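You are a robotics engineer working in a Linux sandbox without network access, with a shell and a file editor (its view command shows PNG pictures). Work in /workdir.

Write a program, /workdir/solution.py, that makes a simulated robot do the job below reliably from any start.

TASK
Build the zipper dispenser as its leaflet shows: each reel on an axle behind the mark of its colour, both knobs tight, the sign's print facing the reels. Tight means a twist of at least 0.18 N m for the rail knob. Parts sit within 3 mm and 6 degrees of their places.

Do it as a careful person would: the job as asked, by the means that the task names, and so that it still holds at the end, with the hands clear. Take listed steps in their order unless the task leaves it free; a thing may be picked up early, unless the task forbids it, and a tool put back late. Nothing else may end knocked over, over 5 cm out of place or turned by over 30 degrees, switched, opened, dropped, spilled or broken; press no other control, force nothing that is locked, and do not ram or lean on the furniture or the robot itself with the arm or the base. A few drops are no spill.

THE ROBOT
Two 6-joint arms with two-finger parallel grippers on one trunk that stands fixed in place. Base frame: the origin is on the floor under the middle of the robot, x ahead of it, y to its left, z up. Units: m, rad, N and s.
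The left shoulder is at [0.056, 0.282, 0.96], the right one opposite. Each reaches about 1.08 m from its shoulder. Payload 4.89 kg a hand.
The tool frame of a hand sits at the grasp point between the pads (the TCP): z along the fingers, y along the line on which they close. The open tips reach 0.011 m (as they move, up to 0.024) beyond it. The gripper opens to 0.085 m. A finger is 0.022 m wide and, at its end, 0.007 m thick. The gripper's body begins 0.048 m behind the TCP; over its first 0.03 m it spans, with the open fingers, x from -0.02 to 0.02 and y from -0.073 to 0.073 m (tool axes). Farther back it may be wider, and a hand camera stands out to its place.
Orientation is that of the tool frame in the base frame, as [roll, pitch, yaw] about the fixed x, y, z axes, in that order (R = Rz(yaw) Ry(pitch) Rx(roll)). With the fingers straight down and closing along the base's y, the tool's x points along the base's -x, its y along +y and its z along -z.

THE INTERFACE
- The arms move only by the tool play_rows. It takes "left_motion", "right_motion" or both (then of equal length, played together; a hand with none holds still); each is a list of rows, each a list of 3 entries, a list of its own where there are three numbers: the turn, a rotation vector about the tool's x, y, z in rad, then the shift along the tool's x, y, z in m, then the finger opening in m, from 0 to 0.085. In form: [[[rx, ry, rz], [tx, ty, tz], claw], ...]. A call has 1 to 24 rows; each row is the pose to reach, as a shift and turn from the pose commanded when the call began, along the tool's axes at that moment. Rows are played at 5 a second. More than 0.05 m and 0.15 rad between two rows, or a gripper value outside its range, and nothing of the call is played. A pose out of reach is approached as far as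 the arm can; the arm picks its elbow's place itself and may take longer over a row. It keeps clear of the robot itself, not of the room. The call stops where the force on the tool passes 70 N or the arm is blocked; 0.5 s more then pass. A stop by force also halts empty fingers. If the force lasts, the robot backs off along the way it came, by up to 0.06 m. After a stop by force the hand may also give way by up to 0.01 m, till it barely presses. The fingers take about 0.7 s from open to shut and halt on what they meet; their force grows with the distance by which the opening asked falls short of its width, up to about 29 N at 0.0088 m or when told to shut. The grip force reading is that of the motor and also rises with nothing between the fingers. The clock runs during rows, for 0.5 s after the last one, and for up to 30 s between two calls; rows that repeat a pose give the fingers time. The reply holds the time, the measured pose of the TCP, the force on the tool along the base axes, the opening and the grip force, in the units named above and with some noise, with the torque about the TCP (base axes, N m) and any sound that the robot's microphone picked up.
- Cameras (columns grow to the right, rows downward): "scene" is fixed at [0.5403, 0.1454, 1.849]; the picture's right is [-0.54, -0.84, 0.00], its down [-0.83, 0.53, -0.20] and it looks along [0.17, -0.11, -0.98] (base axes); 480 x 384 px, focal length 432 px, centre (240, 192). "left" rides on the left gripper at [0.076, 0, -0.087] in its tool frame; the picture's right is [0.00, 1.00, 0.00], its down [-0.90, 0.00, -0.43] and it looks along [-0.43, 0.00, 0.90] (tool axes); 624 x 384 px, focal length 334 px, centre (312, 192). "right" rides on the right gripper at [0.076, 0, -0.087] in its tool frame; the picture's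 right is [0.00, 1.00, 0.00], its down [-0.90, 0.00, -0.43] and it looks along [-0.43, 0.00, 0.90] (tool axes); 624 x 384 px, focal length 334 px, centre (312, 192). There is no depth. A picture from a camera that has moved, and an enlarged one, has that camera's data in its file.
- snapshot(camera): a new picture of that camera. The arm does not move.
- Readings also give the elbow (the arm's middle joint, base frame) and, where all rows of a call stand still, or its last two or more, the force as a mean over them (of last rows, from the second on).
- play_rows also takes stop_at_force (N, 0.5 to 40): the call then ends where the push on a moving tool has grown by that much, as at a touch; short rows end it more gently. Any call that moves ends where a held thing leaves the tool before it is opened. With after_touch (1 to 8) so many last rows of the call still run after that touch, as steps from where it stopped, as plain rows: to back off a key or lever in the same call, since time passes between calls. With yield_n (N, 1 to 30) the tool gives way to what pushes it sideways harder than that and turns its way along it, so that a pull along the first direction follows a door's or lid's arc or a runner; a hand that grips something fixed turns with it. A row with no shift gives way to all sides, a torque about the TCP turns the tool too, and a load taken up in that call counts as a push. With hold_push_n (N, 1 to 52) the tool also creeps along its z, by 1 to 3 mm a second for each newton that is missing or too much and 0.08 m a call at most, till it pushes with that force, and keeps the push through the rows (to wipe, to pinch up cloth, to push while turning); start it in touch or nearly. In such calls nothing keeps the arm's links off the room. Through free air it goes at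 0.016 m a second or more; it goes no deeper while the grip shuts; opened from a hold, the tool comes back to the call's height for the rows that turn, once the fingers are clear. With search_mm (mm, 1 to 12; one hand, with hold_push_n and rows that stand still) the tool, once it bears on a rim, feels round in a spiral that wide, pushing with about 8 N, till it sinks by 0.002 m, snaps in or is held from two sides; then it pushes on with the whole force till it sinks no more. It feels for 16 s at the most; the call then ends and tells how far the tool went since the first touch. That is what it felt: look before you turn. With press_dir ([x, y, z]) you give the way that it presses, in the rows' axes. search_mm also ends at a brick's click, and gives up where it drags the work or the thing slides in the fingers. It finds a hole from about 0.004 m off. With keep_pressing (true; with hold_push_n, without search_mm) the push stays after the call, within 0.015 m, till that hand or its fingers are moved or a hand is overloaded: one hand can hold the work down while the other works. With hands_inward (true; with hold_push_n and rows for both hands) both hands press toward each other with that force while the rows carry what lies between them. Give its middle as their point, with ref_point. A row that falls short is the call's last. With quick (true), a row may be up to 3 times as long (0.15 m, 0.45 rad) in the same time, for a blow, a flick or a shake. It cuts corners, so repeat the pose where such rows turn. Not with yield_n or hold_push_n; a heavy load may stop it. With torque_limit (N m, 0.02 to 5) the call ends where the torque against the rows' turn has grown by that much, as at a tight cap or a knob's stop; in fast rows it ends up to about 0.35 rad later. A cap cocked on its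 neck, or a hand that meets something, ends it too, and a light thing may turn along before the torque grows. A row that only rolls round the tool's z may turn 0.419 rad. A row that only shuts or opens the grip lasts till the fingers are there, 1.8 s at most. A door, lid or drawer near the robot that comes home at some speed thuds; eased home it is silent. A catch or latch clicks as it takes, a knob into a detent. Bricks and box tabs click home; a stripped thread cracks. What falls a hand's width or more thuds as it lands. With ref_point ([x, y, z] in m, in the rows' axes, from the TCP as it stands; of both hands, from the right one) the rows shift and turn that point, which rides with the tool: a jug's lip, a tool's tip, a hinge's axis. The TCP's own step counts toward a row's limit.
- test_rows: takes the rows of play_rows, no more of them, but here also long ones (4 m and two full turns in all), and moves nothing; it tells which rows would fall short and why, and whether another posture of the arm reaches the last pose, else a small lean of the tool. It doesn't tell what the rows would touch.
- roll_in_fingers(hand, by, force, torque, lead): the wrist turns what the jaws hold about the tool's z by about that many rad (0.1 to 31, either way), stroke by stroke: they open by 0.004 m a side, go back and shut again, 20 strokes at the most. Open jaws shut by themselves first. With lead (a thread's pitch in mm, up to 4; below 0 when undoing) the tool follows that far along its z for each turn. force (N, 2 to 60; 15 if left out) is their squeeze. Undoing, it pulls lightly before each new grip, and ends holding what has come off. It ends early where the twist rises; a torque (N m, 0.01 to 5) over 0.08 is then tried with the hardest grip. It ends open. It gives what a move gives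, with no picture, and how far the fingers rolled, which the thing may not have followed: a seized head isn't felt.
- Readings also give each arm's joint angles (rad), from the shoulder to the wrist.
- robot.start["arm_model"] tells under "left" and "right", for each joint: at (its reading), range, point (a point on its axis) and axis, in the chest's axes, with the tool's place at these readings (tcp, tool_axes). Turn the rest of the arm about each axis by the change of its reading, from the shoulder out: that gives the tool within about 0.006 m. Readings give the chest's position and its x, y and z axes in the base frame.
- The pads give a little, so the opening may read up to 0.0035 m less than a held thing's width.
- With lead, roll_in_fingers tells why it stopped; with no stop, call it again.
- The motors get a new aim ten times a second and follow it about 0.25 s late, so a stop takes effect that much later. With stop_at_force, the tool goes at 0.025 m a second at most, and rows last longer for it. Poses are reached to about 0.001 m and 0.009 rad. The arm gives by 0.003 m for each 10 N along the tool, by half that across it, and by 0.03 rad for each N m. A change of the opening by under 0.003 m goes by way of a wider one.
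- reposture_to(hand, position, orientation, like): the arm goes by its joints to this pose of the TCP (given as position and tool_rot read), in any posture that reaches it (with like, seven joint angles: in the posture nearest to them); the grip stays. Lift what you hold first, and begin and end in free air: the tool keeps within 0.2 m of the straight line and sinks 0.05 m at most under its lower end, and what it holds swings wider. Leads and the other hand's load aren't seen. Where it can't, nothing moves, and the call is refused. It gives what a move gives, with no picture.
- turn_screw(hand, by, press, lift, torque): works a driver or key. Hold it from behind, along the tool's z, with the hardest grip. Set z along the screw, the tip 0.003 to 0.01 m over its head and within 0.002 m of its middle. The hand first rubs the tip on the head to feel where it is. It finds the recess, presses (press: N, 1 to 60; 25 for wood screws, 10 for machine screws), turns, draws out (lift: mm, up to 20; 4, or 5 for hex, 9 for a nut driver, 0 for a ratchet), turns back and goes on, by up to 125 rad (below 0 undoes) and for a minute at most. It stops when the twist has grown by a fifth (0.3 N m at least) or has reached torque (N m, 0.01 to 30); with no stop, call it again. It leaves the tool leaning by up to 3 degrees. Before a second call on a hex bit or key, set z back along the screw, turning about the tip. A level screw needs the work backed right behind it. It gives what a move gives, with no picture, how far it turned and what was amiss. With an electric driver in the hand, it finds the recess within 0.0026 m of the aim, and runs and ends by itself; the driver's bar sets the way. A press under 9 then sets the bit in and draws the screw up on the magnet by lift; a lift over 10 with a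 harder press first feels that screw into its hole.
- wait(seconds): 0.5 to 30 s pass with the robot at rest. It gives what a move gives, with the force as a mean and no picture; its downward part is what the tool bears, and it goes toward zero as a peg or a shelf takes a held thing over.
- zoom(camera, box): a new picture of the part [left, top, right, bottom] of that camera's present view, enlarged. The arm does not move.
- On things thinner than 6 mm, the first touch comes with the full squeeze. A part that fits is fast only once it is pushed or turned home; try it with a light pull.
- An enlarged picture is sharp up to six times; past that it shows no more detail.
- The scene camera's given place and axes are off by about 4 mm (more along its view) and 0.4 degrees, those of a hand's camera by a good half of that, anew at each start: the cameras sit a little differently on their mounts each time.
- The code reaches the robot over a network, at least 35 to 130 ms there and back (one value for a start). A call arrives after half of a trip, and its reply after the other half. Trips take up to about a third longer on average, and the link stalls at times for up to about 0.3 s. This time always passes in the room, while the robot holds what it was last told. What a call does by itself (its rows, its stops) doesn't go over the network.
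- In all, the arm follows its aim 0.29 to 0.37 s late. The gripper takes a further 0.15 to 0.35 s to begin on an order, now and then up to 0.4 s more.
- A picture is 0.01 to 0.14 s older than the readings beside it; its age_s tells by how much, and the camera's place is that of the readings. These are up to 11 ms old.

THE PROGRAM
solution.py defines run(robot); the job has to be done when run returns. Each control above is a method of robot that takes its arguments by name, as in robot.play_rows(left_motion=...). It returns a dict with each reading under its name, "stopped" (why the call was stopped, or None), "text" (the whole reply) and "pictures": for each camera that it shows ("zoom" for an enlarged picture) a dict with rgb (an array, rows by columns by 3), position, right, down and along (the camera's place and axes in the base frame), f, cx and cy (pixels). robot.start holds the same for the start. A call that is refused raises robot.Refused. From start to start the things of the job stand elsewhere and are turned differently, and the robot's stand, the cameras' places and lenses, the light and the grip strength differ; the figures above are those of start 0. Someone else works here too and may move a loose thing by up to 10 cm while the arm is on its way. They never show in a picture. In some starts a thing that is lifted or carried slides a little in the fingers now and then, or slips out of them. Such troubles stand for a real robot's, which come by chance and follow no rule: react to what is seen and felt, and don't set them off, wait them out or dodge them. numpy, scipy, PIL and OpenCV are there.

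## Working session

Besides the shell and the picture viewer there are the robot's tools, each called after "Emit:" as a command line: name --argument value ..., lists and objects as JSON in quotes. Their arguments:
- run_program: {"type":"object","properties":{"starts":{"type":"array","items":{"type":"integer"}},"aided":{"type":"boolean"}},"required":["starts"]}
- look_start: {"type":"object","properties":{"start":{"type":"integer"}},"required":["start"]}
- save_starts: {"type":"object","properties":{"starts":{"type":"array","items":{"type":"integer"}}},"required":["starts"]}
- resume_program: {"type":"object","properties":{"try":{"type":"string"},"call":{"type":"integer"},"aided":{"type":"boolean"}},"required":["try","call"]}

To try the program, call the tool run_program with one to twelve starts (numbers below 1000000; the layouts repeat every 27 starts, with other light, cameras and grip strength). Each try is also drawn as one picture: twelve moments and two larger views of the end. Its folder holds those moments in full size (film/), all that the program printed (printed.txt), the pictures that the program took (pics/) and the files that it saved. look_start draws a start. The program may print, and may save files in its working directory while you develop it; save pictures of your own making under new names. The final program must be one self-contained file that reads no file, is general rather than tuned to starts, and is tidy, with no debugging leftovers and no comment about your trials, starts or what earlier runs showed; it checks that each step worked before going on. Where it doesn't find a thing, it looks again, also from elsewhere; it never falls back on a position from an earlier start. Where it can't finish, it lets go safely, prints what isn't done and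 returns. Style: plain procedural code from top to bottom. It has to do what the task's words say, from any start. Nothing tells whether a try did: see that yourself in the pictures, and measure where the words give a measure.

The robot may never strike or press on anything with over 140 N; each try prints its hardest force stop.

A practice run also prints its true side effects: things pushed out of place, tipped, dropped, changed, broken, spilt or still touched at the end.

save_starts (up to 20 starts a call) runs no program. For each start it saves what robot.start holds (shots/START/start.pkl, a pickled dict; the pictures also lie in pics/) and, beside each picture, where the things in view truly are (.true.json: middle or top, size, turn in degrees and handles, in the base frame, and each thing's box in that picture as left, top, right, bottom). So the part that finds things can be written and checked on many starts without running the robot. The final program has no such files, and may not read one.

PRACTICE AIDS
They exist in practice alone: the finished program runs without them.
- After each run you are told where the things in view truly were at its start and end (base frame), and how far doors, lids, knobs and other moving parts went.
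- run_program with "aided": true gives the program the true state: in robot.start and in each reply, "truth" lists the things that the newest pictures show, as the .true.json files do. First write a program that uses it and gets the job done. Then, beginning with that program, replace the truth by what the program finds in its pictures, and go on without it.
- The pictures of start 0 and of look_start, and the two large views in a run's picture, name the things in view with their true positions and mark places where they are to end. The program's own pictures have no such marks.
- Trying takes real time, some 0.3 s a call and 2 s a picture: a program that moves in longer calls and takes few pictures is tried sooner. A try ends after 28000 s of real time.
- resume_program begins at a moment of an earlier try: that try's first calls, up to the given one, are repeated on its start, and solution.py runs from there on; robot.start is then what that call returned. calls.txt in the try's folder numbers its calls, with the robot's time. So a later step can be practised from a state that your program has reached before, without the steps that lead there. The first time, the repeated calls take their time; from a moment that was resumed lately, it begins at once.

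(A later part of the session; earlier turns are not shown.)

View /tmp/a.png

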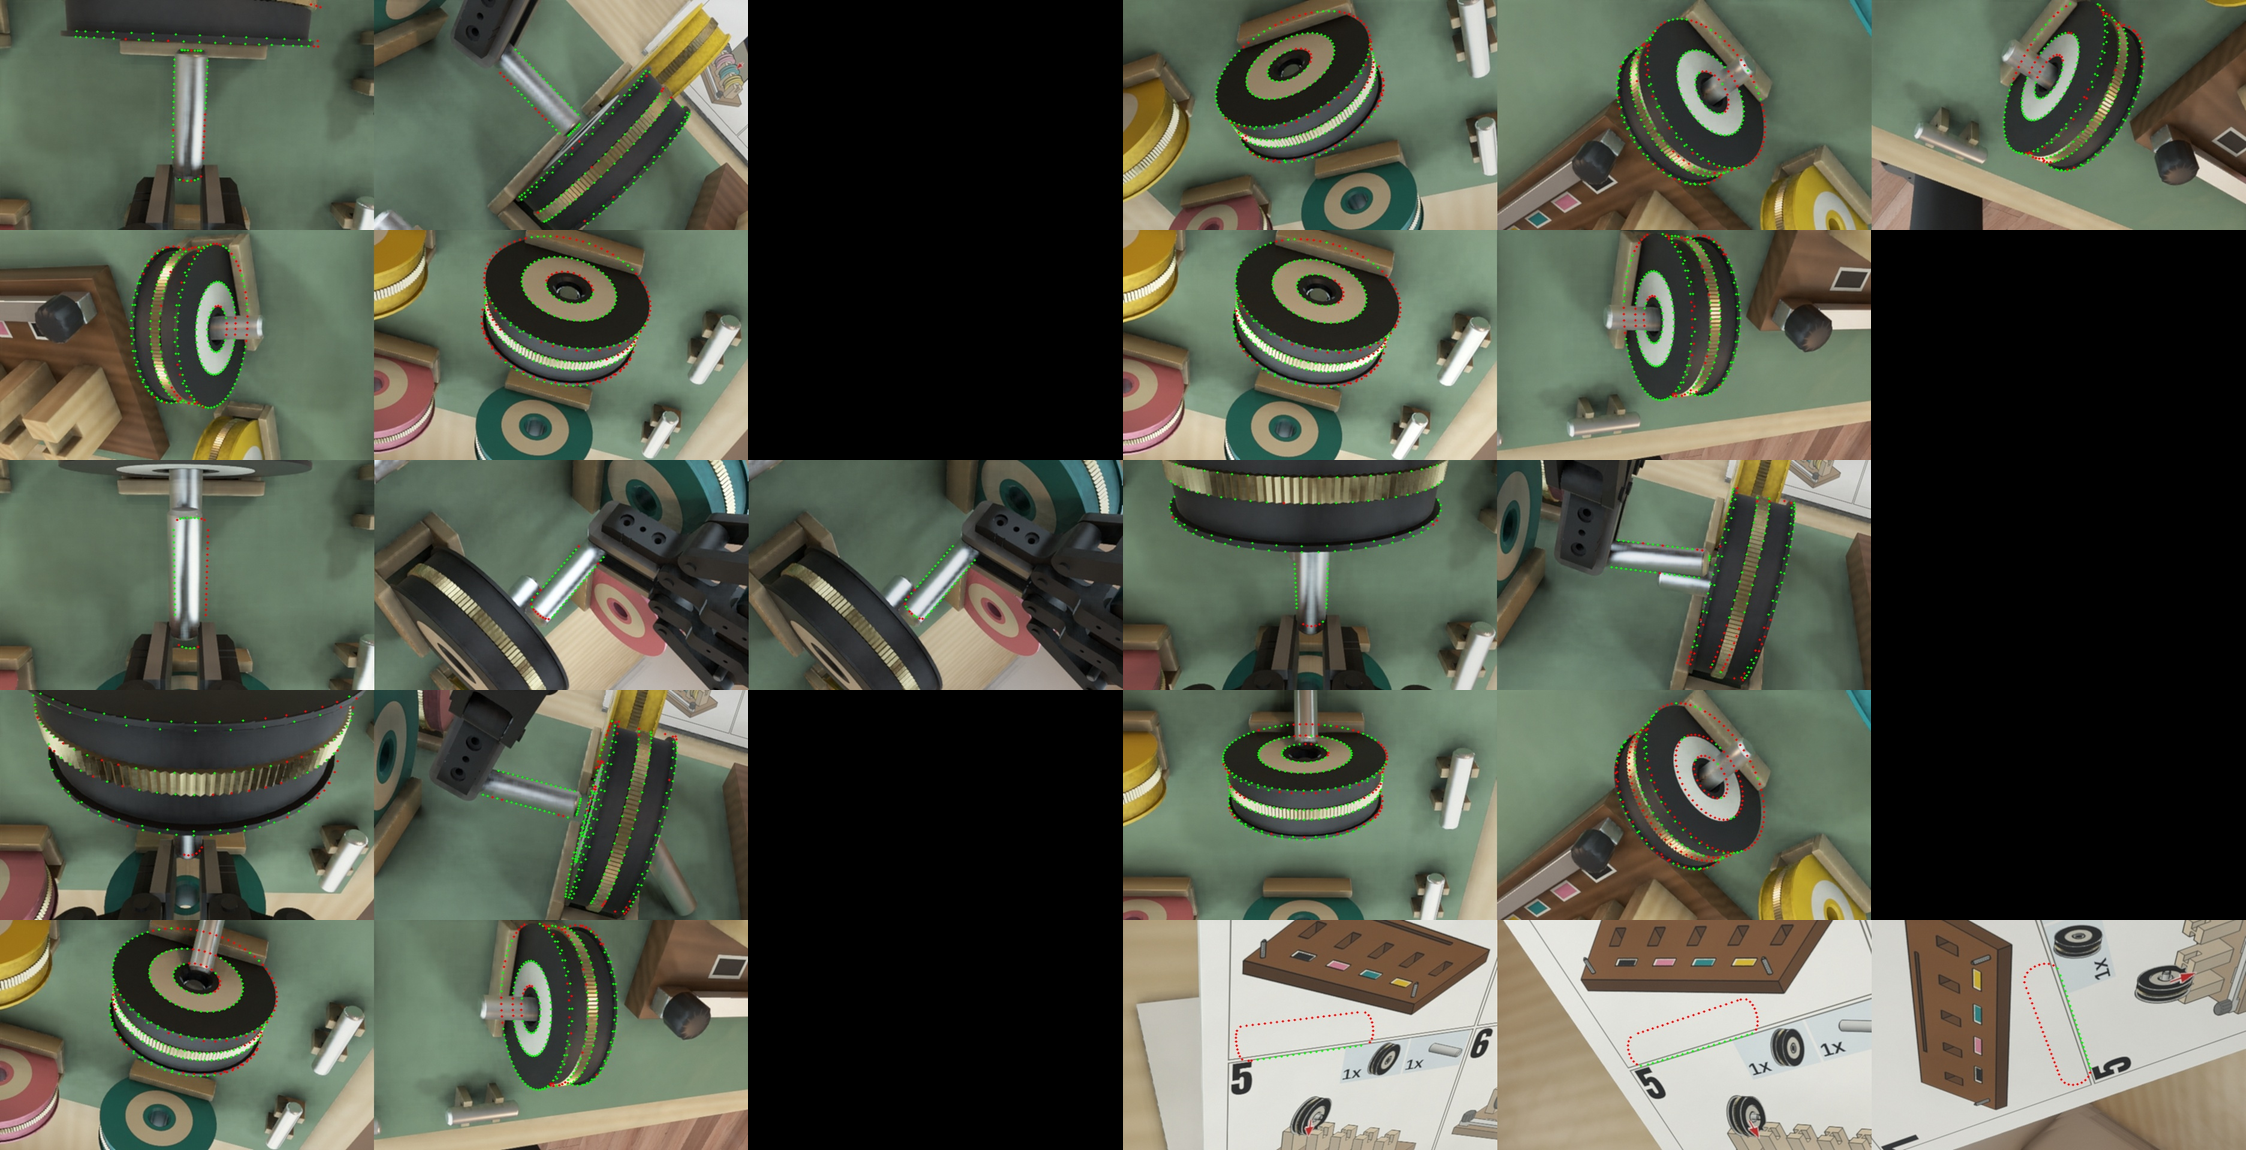

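```bash
cd /workdir; wc -l src/*.py; ls; ls runs 2>/dev/null | tail -20; cat build.sh; cat lg.sh
```

```text
   368 src/p1_shapes.py
   592 src/p2_vision.py
   389 src/p3_motion.py
   246 src/p4_survey.py
   506 src/p5_grasp.py
   319 src/p6_task.py
  2420 total
__pycache__
bak
build.sh
dev
lg.sh
mont.py
pics
runs
shots
solution.py
src
start0
tr.py
020_start9
021_start0
022_start10
022_start12
022_start13
022_start14
022_start4
022_start7
022_start9
023_start12
024_start12
025_start9
026_start9
027_start10
027_start12
027_start13
027_start14
027_start15
027_start16
027_start4
#!/bin/bash
cd /workdir
if [ -z "$1" ]; then cat src/p*.py > solution.py; else cat src/p*.py dev/tail_common.py "$@" > solution.py; fi
python3 -m py_compile solution.py && wc -l solution.py
#!/bin/bash
# lg.sh run from to
grep -v "^\S* t=\S* real=\S*      " runs/$1/log.txt | grep -v checkpoint | sed 's/ t=[0-9]* real=[0-9]*//' | sed 's/play_rows stopped: stopped in row/stop/; s/: the force on the tool changed by as much.*/ F/' | awk -v a=${2:-0} -v b=${3:-99999} '{n=substr($1,2)+0; if (n>=a && n<=b) print}' | cut -c1-${4:-190}
```

```bash
cd /workdir; cat src/p6_task.py
```

```text
# --------------------------------------------------------------- the steps

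def region(T, x, y, z):
    """Points over a box (mm) in the frame T."""
    return place(T, skin([box(x, y, z)], 0.015))


def insert(hand, anchor, seat, way, sights, force, short=2 * MM, beyond=3 * MM, rub=True):
    """Lines the held part up with its seat on an anchor and pushes it along its way, till no more than short is left.

    Gives the seat's pose as the hand's own readings have it.
    """
    part, aim = STATE["held"][hand], anchor["pose"] @ seat
    for _ in range(4):
        if not is_near(hand, shift(way) @ aim) and carry(hand, aim, way):
            slide(hand, shift(2 * way) @ aim, 0.004)
            raise Trouble(f"something is in the {part['kind']}'s way")
        aim = take_aim(hand, anchor, seat, sights)
        if is_near(hand, shift(way) @ aim):
            settle(hand, tool_for(hand, shift(way) @ aim))
            slide(hand, shift(way) @ aim, 0.01)
            left = push(hand, aim, way, force, beyond=beyond)
            if left > short and rub:
                wiggle(hand, way)
                left = push(hand, aim, way, force, beyond=beyond)
            if left < short:
                return aim
            slide(hand, shift(way) @ aim, 0.004)
    raise Trouble(f"the {part['kind']} doesn't go in", part)


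def leave_seated(hand, seat):
    """Lets go of a part and makes sure that it sits at its seat on the base; gives that part."""
    part = STATE["held"][hand]
    let_go(hand)
    part.update(seat=seat, pose=STATE["base"]["pose"] @ seat)
    views = [picture(either, middle_of(part), 0.22) for either in HANDS if not is_parked(either)]
    if not is_seated(part, against_base(views)):
        raise Trouble(f"the {part['kind']} doesn't sit in its place", part)
    return part


def join_base(part):
    """Counts a part that is fast on the base as a piece of it; gives that part."""
    model, own = STATE["base"]["model"], MODELS[part["kind"]]
    model["solids"] = model["solids"] + moved(part["seat"], own["solids"])
    if part["kind"] == "upright":
        model["edges"] = np.vstack([model["edges"], offset(own["edges"], part["seat"][:3, 3] / MM)])
    forget(part)
    return part


def fit_upright(mortise):
    base, goals, way = STATE["base"], same_poses("upright", on_base(mortise)), 0.022 * EZ
    hand, seat = fetch(candidates("upright", goals, way), base, goals, way)
    aim = insert(hand, base, seat, way, [region(goals[0], (-18, 18), (-7, 7), (4, 50))], 5, 8 * MM, 0)
    push(hand, aim, way, 15, beyond=6 * MM)
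    return join_base(leave_seated(hand, seat))


def fit_rail(middle):
    base, goals, way = STATE["base"], same_poses("rail", on_base(middle)), (STUD_HEIGHT + 6) * MM * EZ
    hand, seat = fetch(candidates("rail", goals, way), base, goals, way)
    insert(hand, base, seat, way, [region(on_base(stud), (-9, 9), (-13, 13), (15, 46)) for stud in STUDS], 5)
    return join_base(leave_seated(hand, seat))


def start_knob(goals):
    """Sets a knob on a stud and feels that it has dropped over its end; gives that knob and its hand."""
    base, way = STATE["base"], (STUD_HEIGHT - RAIL_HEIGHT + 7) * MM * EZ
    hand, seat = fetch(candidates("knob", goals, way), base, goals, way, most_lean=0.05)
    knob, sights = STATE["held"][hand], [region(goals[0], (-13, 13), (-13, 13), (3, 22))] * 2
    for _ in range(3):
        aim = insert(hand, base, seat, way, sights, 4, 12 * MM, rub=False)
        touching = tool(hand)
        felt = play(hand, [STATE["aim"][hand]] * 3, hold_push_n=8, search_mm=4)
        STATE["aim"][hand] = tool(hand)
        if felt and "held from two sides" in felt and (knob["pose"] - aim)[2, 3] < 8.5 * MM:
            if (touching - tool(hand))[2, 3] < 2 * MM:
                settle(hand, touching)
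            return knob, hand
        slide(hand, shift(way) @ knob["pose"], 0.004)
    raise Trouble("the knob doesn't find its stud", knob)


def fit_knob(stud):
    seat = shift((np.array(stud) + RAIL_HEIGHT * EZ) * MM)
    goals = same_poses("knob", STATE["base"]["pose"] @ seat)
    begun = [(knob, None) for knob in loose_parts("knob")
             if distance(knob["pose"], goals[0]) < 0.008 and inspect(knob) and knob["pose"][2, 2] > 0.9]
    knob, hand = begun[0] if begun else start_knob(goals)
    # The wrist turns about its own axis, so the knob has to lie on that.
    if hand and (np.hypot(*(tool(hand) - knob["pose"])[:2, 3]) > 2 * MM or tool(hand)[2, 2] > -0.998):
        let_go(hand)
        hand = None
    if not hand:
        knob["pose"] = shift(knob["pose"][:3, 3])
        picking = pick_costs(knob, obstacles([knob]), most_lean=0.05)
        plan = best_plan("knob", picking, picking)
        hand = plan["hand"]
        take_hold(knob, plan)
    for _ in range(6):
        stopped = call("roll_in_fingers", hand=hand, by=25, force=20, torque=KNOB_TORQUE, lead=1.0)["stopped"]
        STATE["aim"][hand] = tool(hand)
        if stopped and "torque asked for" in stopped:
            return join_base(leave_seated(hand, seat))
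        if stopped and "nothing" in stopped:
            break
    let_go(hand)
    raise Trouble("the knob doesn't get tight", knob)


def tape_hue(reel):
    rings = ((42.5, 8), (42.5, -8), (33, 13.5), (33, -13.5))
    points = place(reel["pose"], np.vstack([circle(*ring, 1, 48)[:, :3] for ring in rings]))
    return hue(colour_at(reel["views"], points[points[:, 2] >= np.percentile(points[:, 2], 80)], solids_of(reel)))


def reel_for(mark):
    """The loose reel that goes behind a mark, when each free mark gets the reel most like it."""
    marks = [free for free in MARKS if (fit_reel, free) not in STATE["placed"]]
    reels = loose_parts("reel")
    reels += itertools.islice(confirmed_doubts("reel"), max(len(marks) - len(reels), 0))
    if len(reels) < len(marks):
        raise Trouble("a reel is not to be seen")
    unlike = np.array([[np.sum((tape - STATE["hues"][free]) ** 2) for free in marks] for tape in map(tape_hue, reels)])
    order = min(itertools.permutations(range(len(reels)), len(marks)),
                key=lambda order: unlike[order, range(len(marks))].sum())
    return reels[order[marks.index(mark)]]


def axle_in(reel):
    """How far along its bore a reel's views show an axle; None if they show none."""
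    slack, others, T = (7e-4, 7e-4, 0.003, 0.025, 0.025, 0.01), all_solids(), reel["pose"]
    fits = [fit({"kind": "axle", "pose": T @ shift(z * EZ)}, reel["views"], 2 * MM, others, slack, T)
            for z in np.arange(-0.016, 0.017, 0.004)]
    best = max(fits, key=lambda axle: axle["support"])
    return spot(inv(T), middle_of(best))[2] if best["support"] > 0.45 else None


def thread_axle(reel):
    """Pushes an axle through a reel's bore."""
    goals, length = same_poses("axle", reel["pose"]), 0.043
    ways = length * goals[:, :3, 2]
    hand, seat = fetch(candidates("axle", goals, ways), reel, goals, ways)
    axle, goal = STATE["held"][hand], reel["pose"] @ seat
    sights = [region(goal, (-8, 8), (-8, 8), (14, 40))]
    insert(hand, reel, seat, length * goal[:3, 2], sights, 2.5, 13 * MM, -1 * MM, rub=False)
    let_go(hand)
    forget(axle)
    if not inspect(reel):
        raise Trouble("the reel didn't stay where it was")


def centre_axle(reel, offset):
    """Pinches the axle's ends, so that it stands out alike on both sides of the reel."""
    middle, axis = middle_of(reel), reel["pose"][:3, 2]
    ways = [spot(turn(a * axis), -EZ) for a in np.radians(np.arange(-45, 46, 15))]
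    pinches = np.array([frame(z, np.cross(side * axis, z), middle + (4 * MM - tip_reach(AXLE_LENGTH)) * z)
                        for z in ways for side in (1, -1)])
    opening = min(AXLE_LENGTH + ROOM + 2 * abs(offset), WIDEST)
    hand = come_before(pinches, opening, reel)
    if not hand:
        raise Trouble("there is no way to the axle's ends")
    over = STATE["aim"][hand]
    stopped = go_straight(hand, over @ shift(APPROACH * EZ), 0.005, stop_at_force=3)
    width = opening if stopped else set_claw(hand, AXLE_LENGTH - 4 * MM)
    set_claw(hand, opening)
    go_straight(hand, over)
    if abs(width - AXLE_LENGTH) > 2.5 * MM:
        raise Trouble("the axle isn't felt in the reel", reel)


def give_axle(reel, mark):
    """Sees to it that a reel has an axle; tells how far that is off the middle."""
    offset = axle_in(reel) if mark in STATE["threaded"] else None
    if offset is None:
        STATE["threaded"].add(mark)
        thread_axle(reel)
        offset = axle_in(reel) or 0
    return offset


def stand_up(reel, mark):
    """Stands a fallen reel in the cradle that it came from or on a free spot; a lying one leaves its axle behind."""
    picking = pick_costs(reel, obstacles([reel]))
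    plan, offset, lay = best_plan("reel", picking, picking), axle_in(reel), reel["pose"]
    if np.isinf(plan["cost"]):
        drag_clear(reel)
        raise Trouble("the reel had to be drawn clear", reel)
    pick_up(reel, plan)
    if offset is not None and abs(lay[2, 2]) > 0.5:
        adopt({"kind": "axle", "pose": lay @ shift(offset * EZ)})
    reel["home"] = STATE["cradles"].get(mark, lay)
    put_aside(plan["hand"], 1 if mark in STATE["cradles"] else -1)
    if not inspect(reel) or abs(reel["pose"][2, 2]) > 0.1:
        raise Trouble("the reel didn't stay where it was stood", reel)


def fit_reel(mark):
    base, reel, way = STATE["base"], reel_for(mark), 0.028 * EZ
    reel["seat"] = shift(np.array([MORTISES[0][0], mark[1], AXLE_HEIGHT]) * MM) @ turn(np.pi / 2 * EX)
    goal = base["pose"] @ reel["seat"]
    if not inspect(reel):
        raise Trouble("the reel isn't where it was")
    if np.all(np.less(offness(reel, goal), (SEATED["reel"] * MM, 0.08))):
        return reel
    if lies_on_base(reel) or abs(reel["pose"][2, 2]) > 0.1:
        stand_up(reel, mark)
    STATE["cradles"].setdefault(mark, reel["pose"])
    centre_axle(reel, give_axle(reel, mark))
    hand, seat = fetch([reel], base, same_poses("reel", goal), way)
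    insert(hand, base, seat, way, [region(goal, (-8, 8), (18, 36), (-25, 25))], 3, rub=False)
    return leave_seated(hand, seat)


def print_forward(sign):
    """The sign, its pose turned so that the printed side, with its blue band on top, is toward -x."""
    band = np.array([(-3, y, z) for y in range(-72, 73, 12) for z in (110, 125, 144)]) * MM
    middle, views = shift(0.075 * EZ), sign["views"]
    poses = np.array([sign["pose"] @ middle @ turn(np.pi * axis) @ inv(middle) for axis in (0 * EZ, EX, EY, EZ)])
    for more in (0, 1, 1):
        views = close_views(sign, more, views)
        hues = np.array([hue(colour_at([view for view in views if (inv(T) @ view["pose"])[0, 3] < -0.08],
                                       place(T, band))) for T in poses])
        blueness = hues[:, 2] - hues[:, 0] + 0.02 * poses[:, 2, 2]
        if blueness.max() > 0.1:
            break
    sign["pose"] = poses[blueness.argmax()]
    return sign


def fit_sign(slot):
    """The sign enters with one corner, slides to that end of the slot, and is then set level."""
    base, goals, way = STATE["base"], on_base(slot, -SLOT_DEPTH)[None], (SLOT_DEPTH + 6) * MM * EZ
    hand, seat = fetch(map(print_forward, candidates("sign", goals, way)), base, goals, way, most_lean=1.45)
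    sign, side = STATE["held"][hand], 1 if hand == "right" else -1
    tipped = nudged(np.eye(4), np.array([0, 0, 0, -0.09 * side, 0, 0]), np.array([0, 0.08 * side, 0.008]))
    entry = shift((0, -0.005 * side, 0.006)) @ tipped
    corner = region(goals[0], (-3, 3), (68 * side, 84 * side), (SLOT_DEPTH + 2, SLOT_DEPTH + 25))
    for _ in range(3):
        aim = insert(hand, base, seat @ entry, SLOT_DEPTH * MM * EZ, [corner] * 2, 2.5, 3 * MM, 0)
        slide(hand, shift(0.01 * side * base["pose"][:3, 1]) @ aim, 1 * MM, stop_at_force=1.5)
        go_straight(hand, tool_for(hand, sign["pose"] @ inv(tipped)), 2 * MM, stop_at_force=5)
        aim = aim @ inv(entry)
        if angle(sign["pose"], aim) < 0.03 and push(hand, aim, way, 5, beyond=3 * MM) < 6 * MM:
            return leave_seated(hand, seat)
        slide(hand, shift(way) @ sign["pose"], 0.004)
    raise Trouble("the sign doesn't go in", sign)


# ----------------------------------------------------------------- the job

STEPS = {(step, at): f"{name} {number}" if len(places) > 1 else name
         for step, name, places in ((fit_upright, "upright", MORTISES), (fit_rail, "rail", [RAIL_MIDDLE]),
                                    (fit_knob, "knob", STUDS), (fit_reel, "reel", MARKS),
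                                    (fit_sign, "sign", [SIGN_SLOT]))
         for number, at in enumerate(places, 1)}
MOST_TRIES = 5


def begin(robot):
    pictures = robot.start["pictures"]
    STATE.update(robot=robot, readings=dict(robot.start), held={}, parts=[], placed={}, refuted=[], cradles={},
                 threaded=set(), chance=np.random.default_rng(0), claw={hand: WIDEST for hand in HANDS},
                 mount={camera: np.eye(4) for camera in pictures},
                 white={hand: np.full(3, 200.0) for hand in HANDS})
    STATE["tried grasps"] = []
    STATE["aim"] = {hand: tool(hand) for hand in HANDS}
    STATE["lens"] = {camera: make_view(shot, camera, (), WIDEST if camera in HANDS else None)
                     for camera, shot in pictures.items()}


def take_step(step, at):
    """After a mishap with a part, a step is tried again at once if that part is found where it was left."""
    for _ in range(2):
        try:
            return step(at)
        except Trouble as trouble:
            clear_hands()
            if not (trouble.part and inspect(trouble.part)):
                raise
            print(f"Trying again: {trouble}")
    return step(at)


def build():
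    """Takes the steps that are left, in the leaflet's order, and looks the result over."""
    if "hues" not in STATE:
        find_base()
    clear_hands()
    survey()
    for step, at in STEPS:
        if (step, at) not in STATE["placed"]:
            STATE["placed"][step, at] = take_step(step, at)
            STATE["tried grasps"].clear()
    clear_hands()
    views = sweep("right", [-0.09]) + sweep("left", [0.09])
    follow_base(views)
    check_placed(views)


def run(robot):
    begin(robot)
    tries = collections.Counter()
    while len(STATE["placed"]) < len(STEPS) and max(tries.values(), default=0) < MOST_TRIES:
        try:
            build()
        except (Trouble, robot.Refused) as trouble:
            print(f"Looking the bench over again: {trouble}")
        tries[len(STATE["placed"])] += 1
    try:
        clear_hands()
    except (Trouble, robot.Refused) as trouble:
        print(f"The hands aren't clear: {trouble}")
    left = [name for step, name in STEPS.items() if step not in STATE["placed"]]
    print("Not done: " + ", ".join(left) if left else "The dispenser is built.")
```

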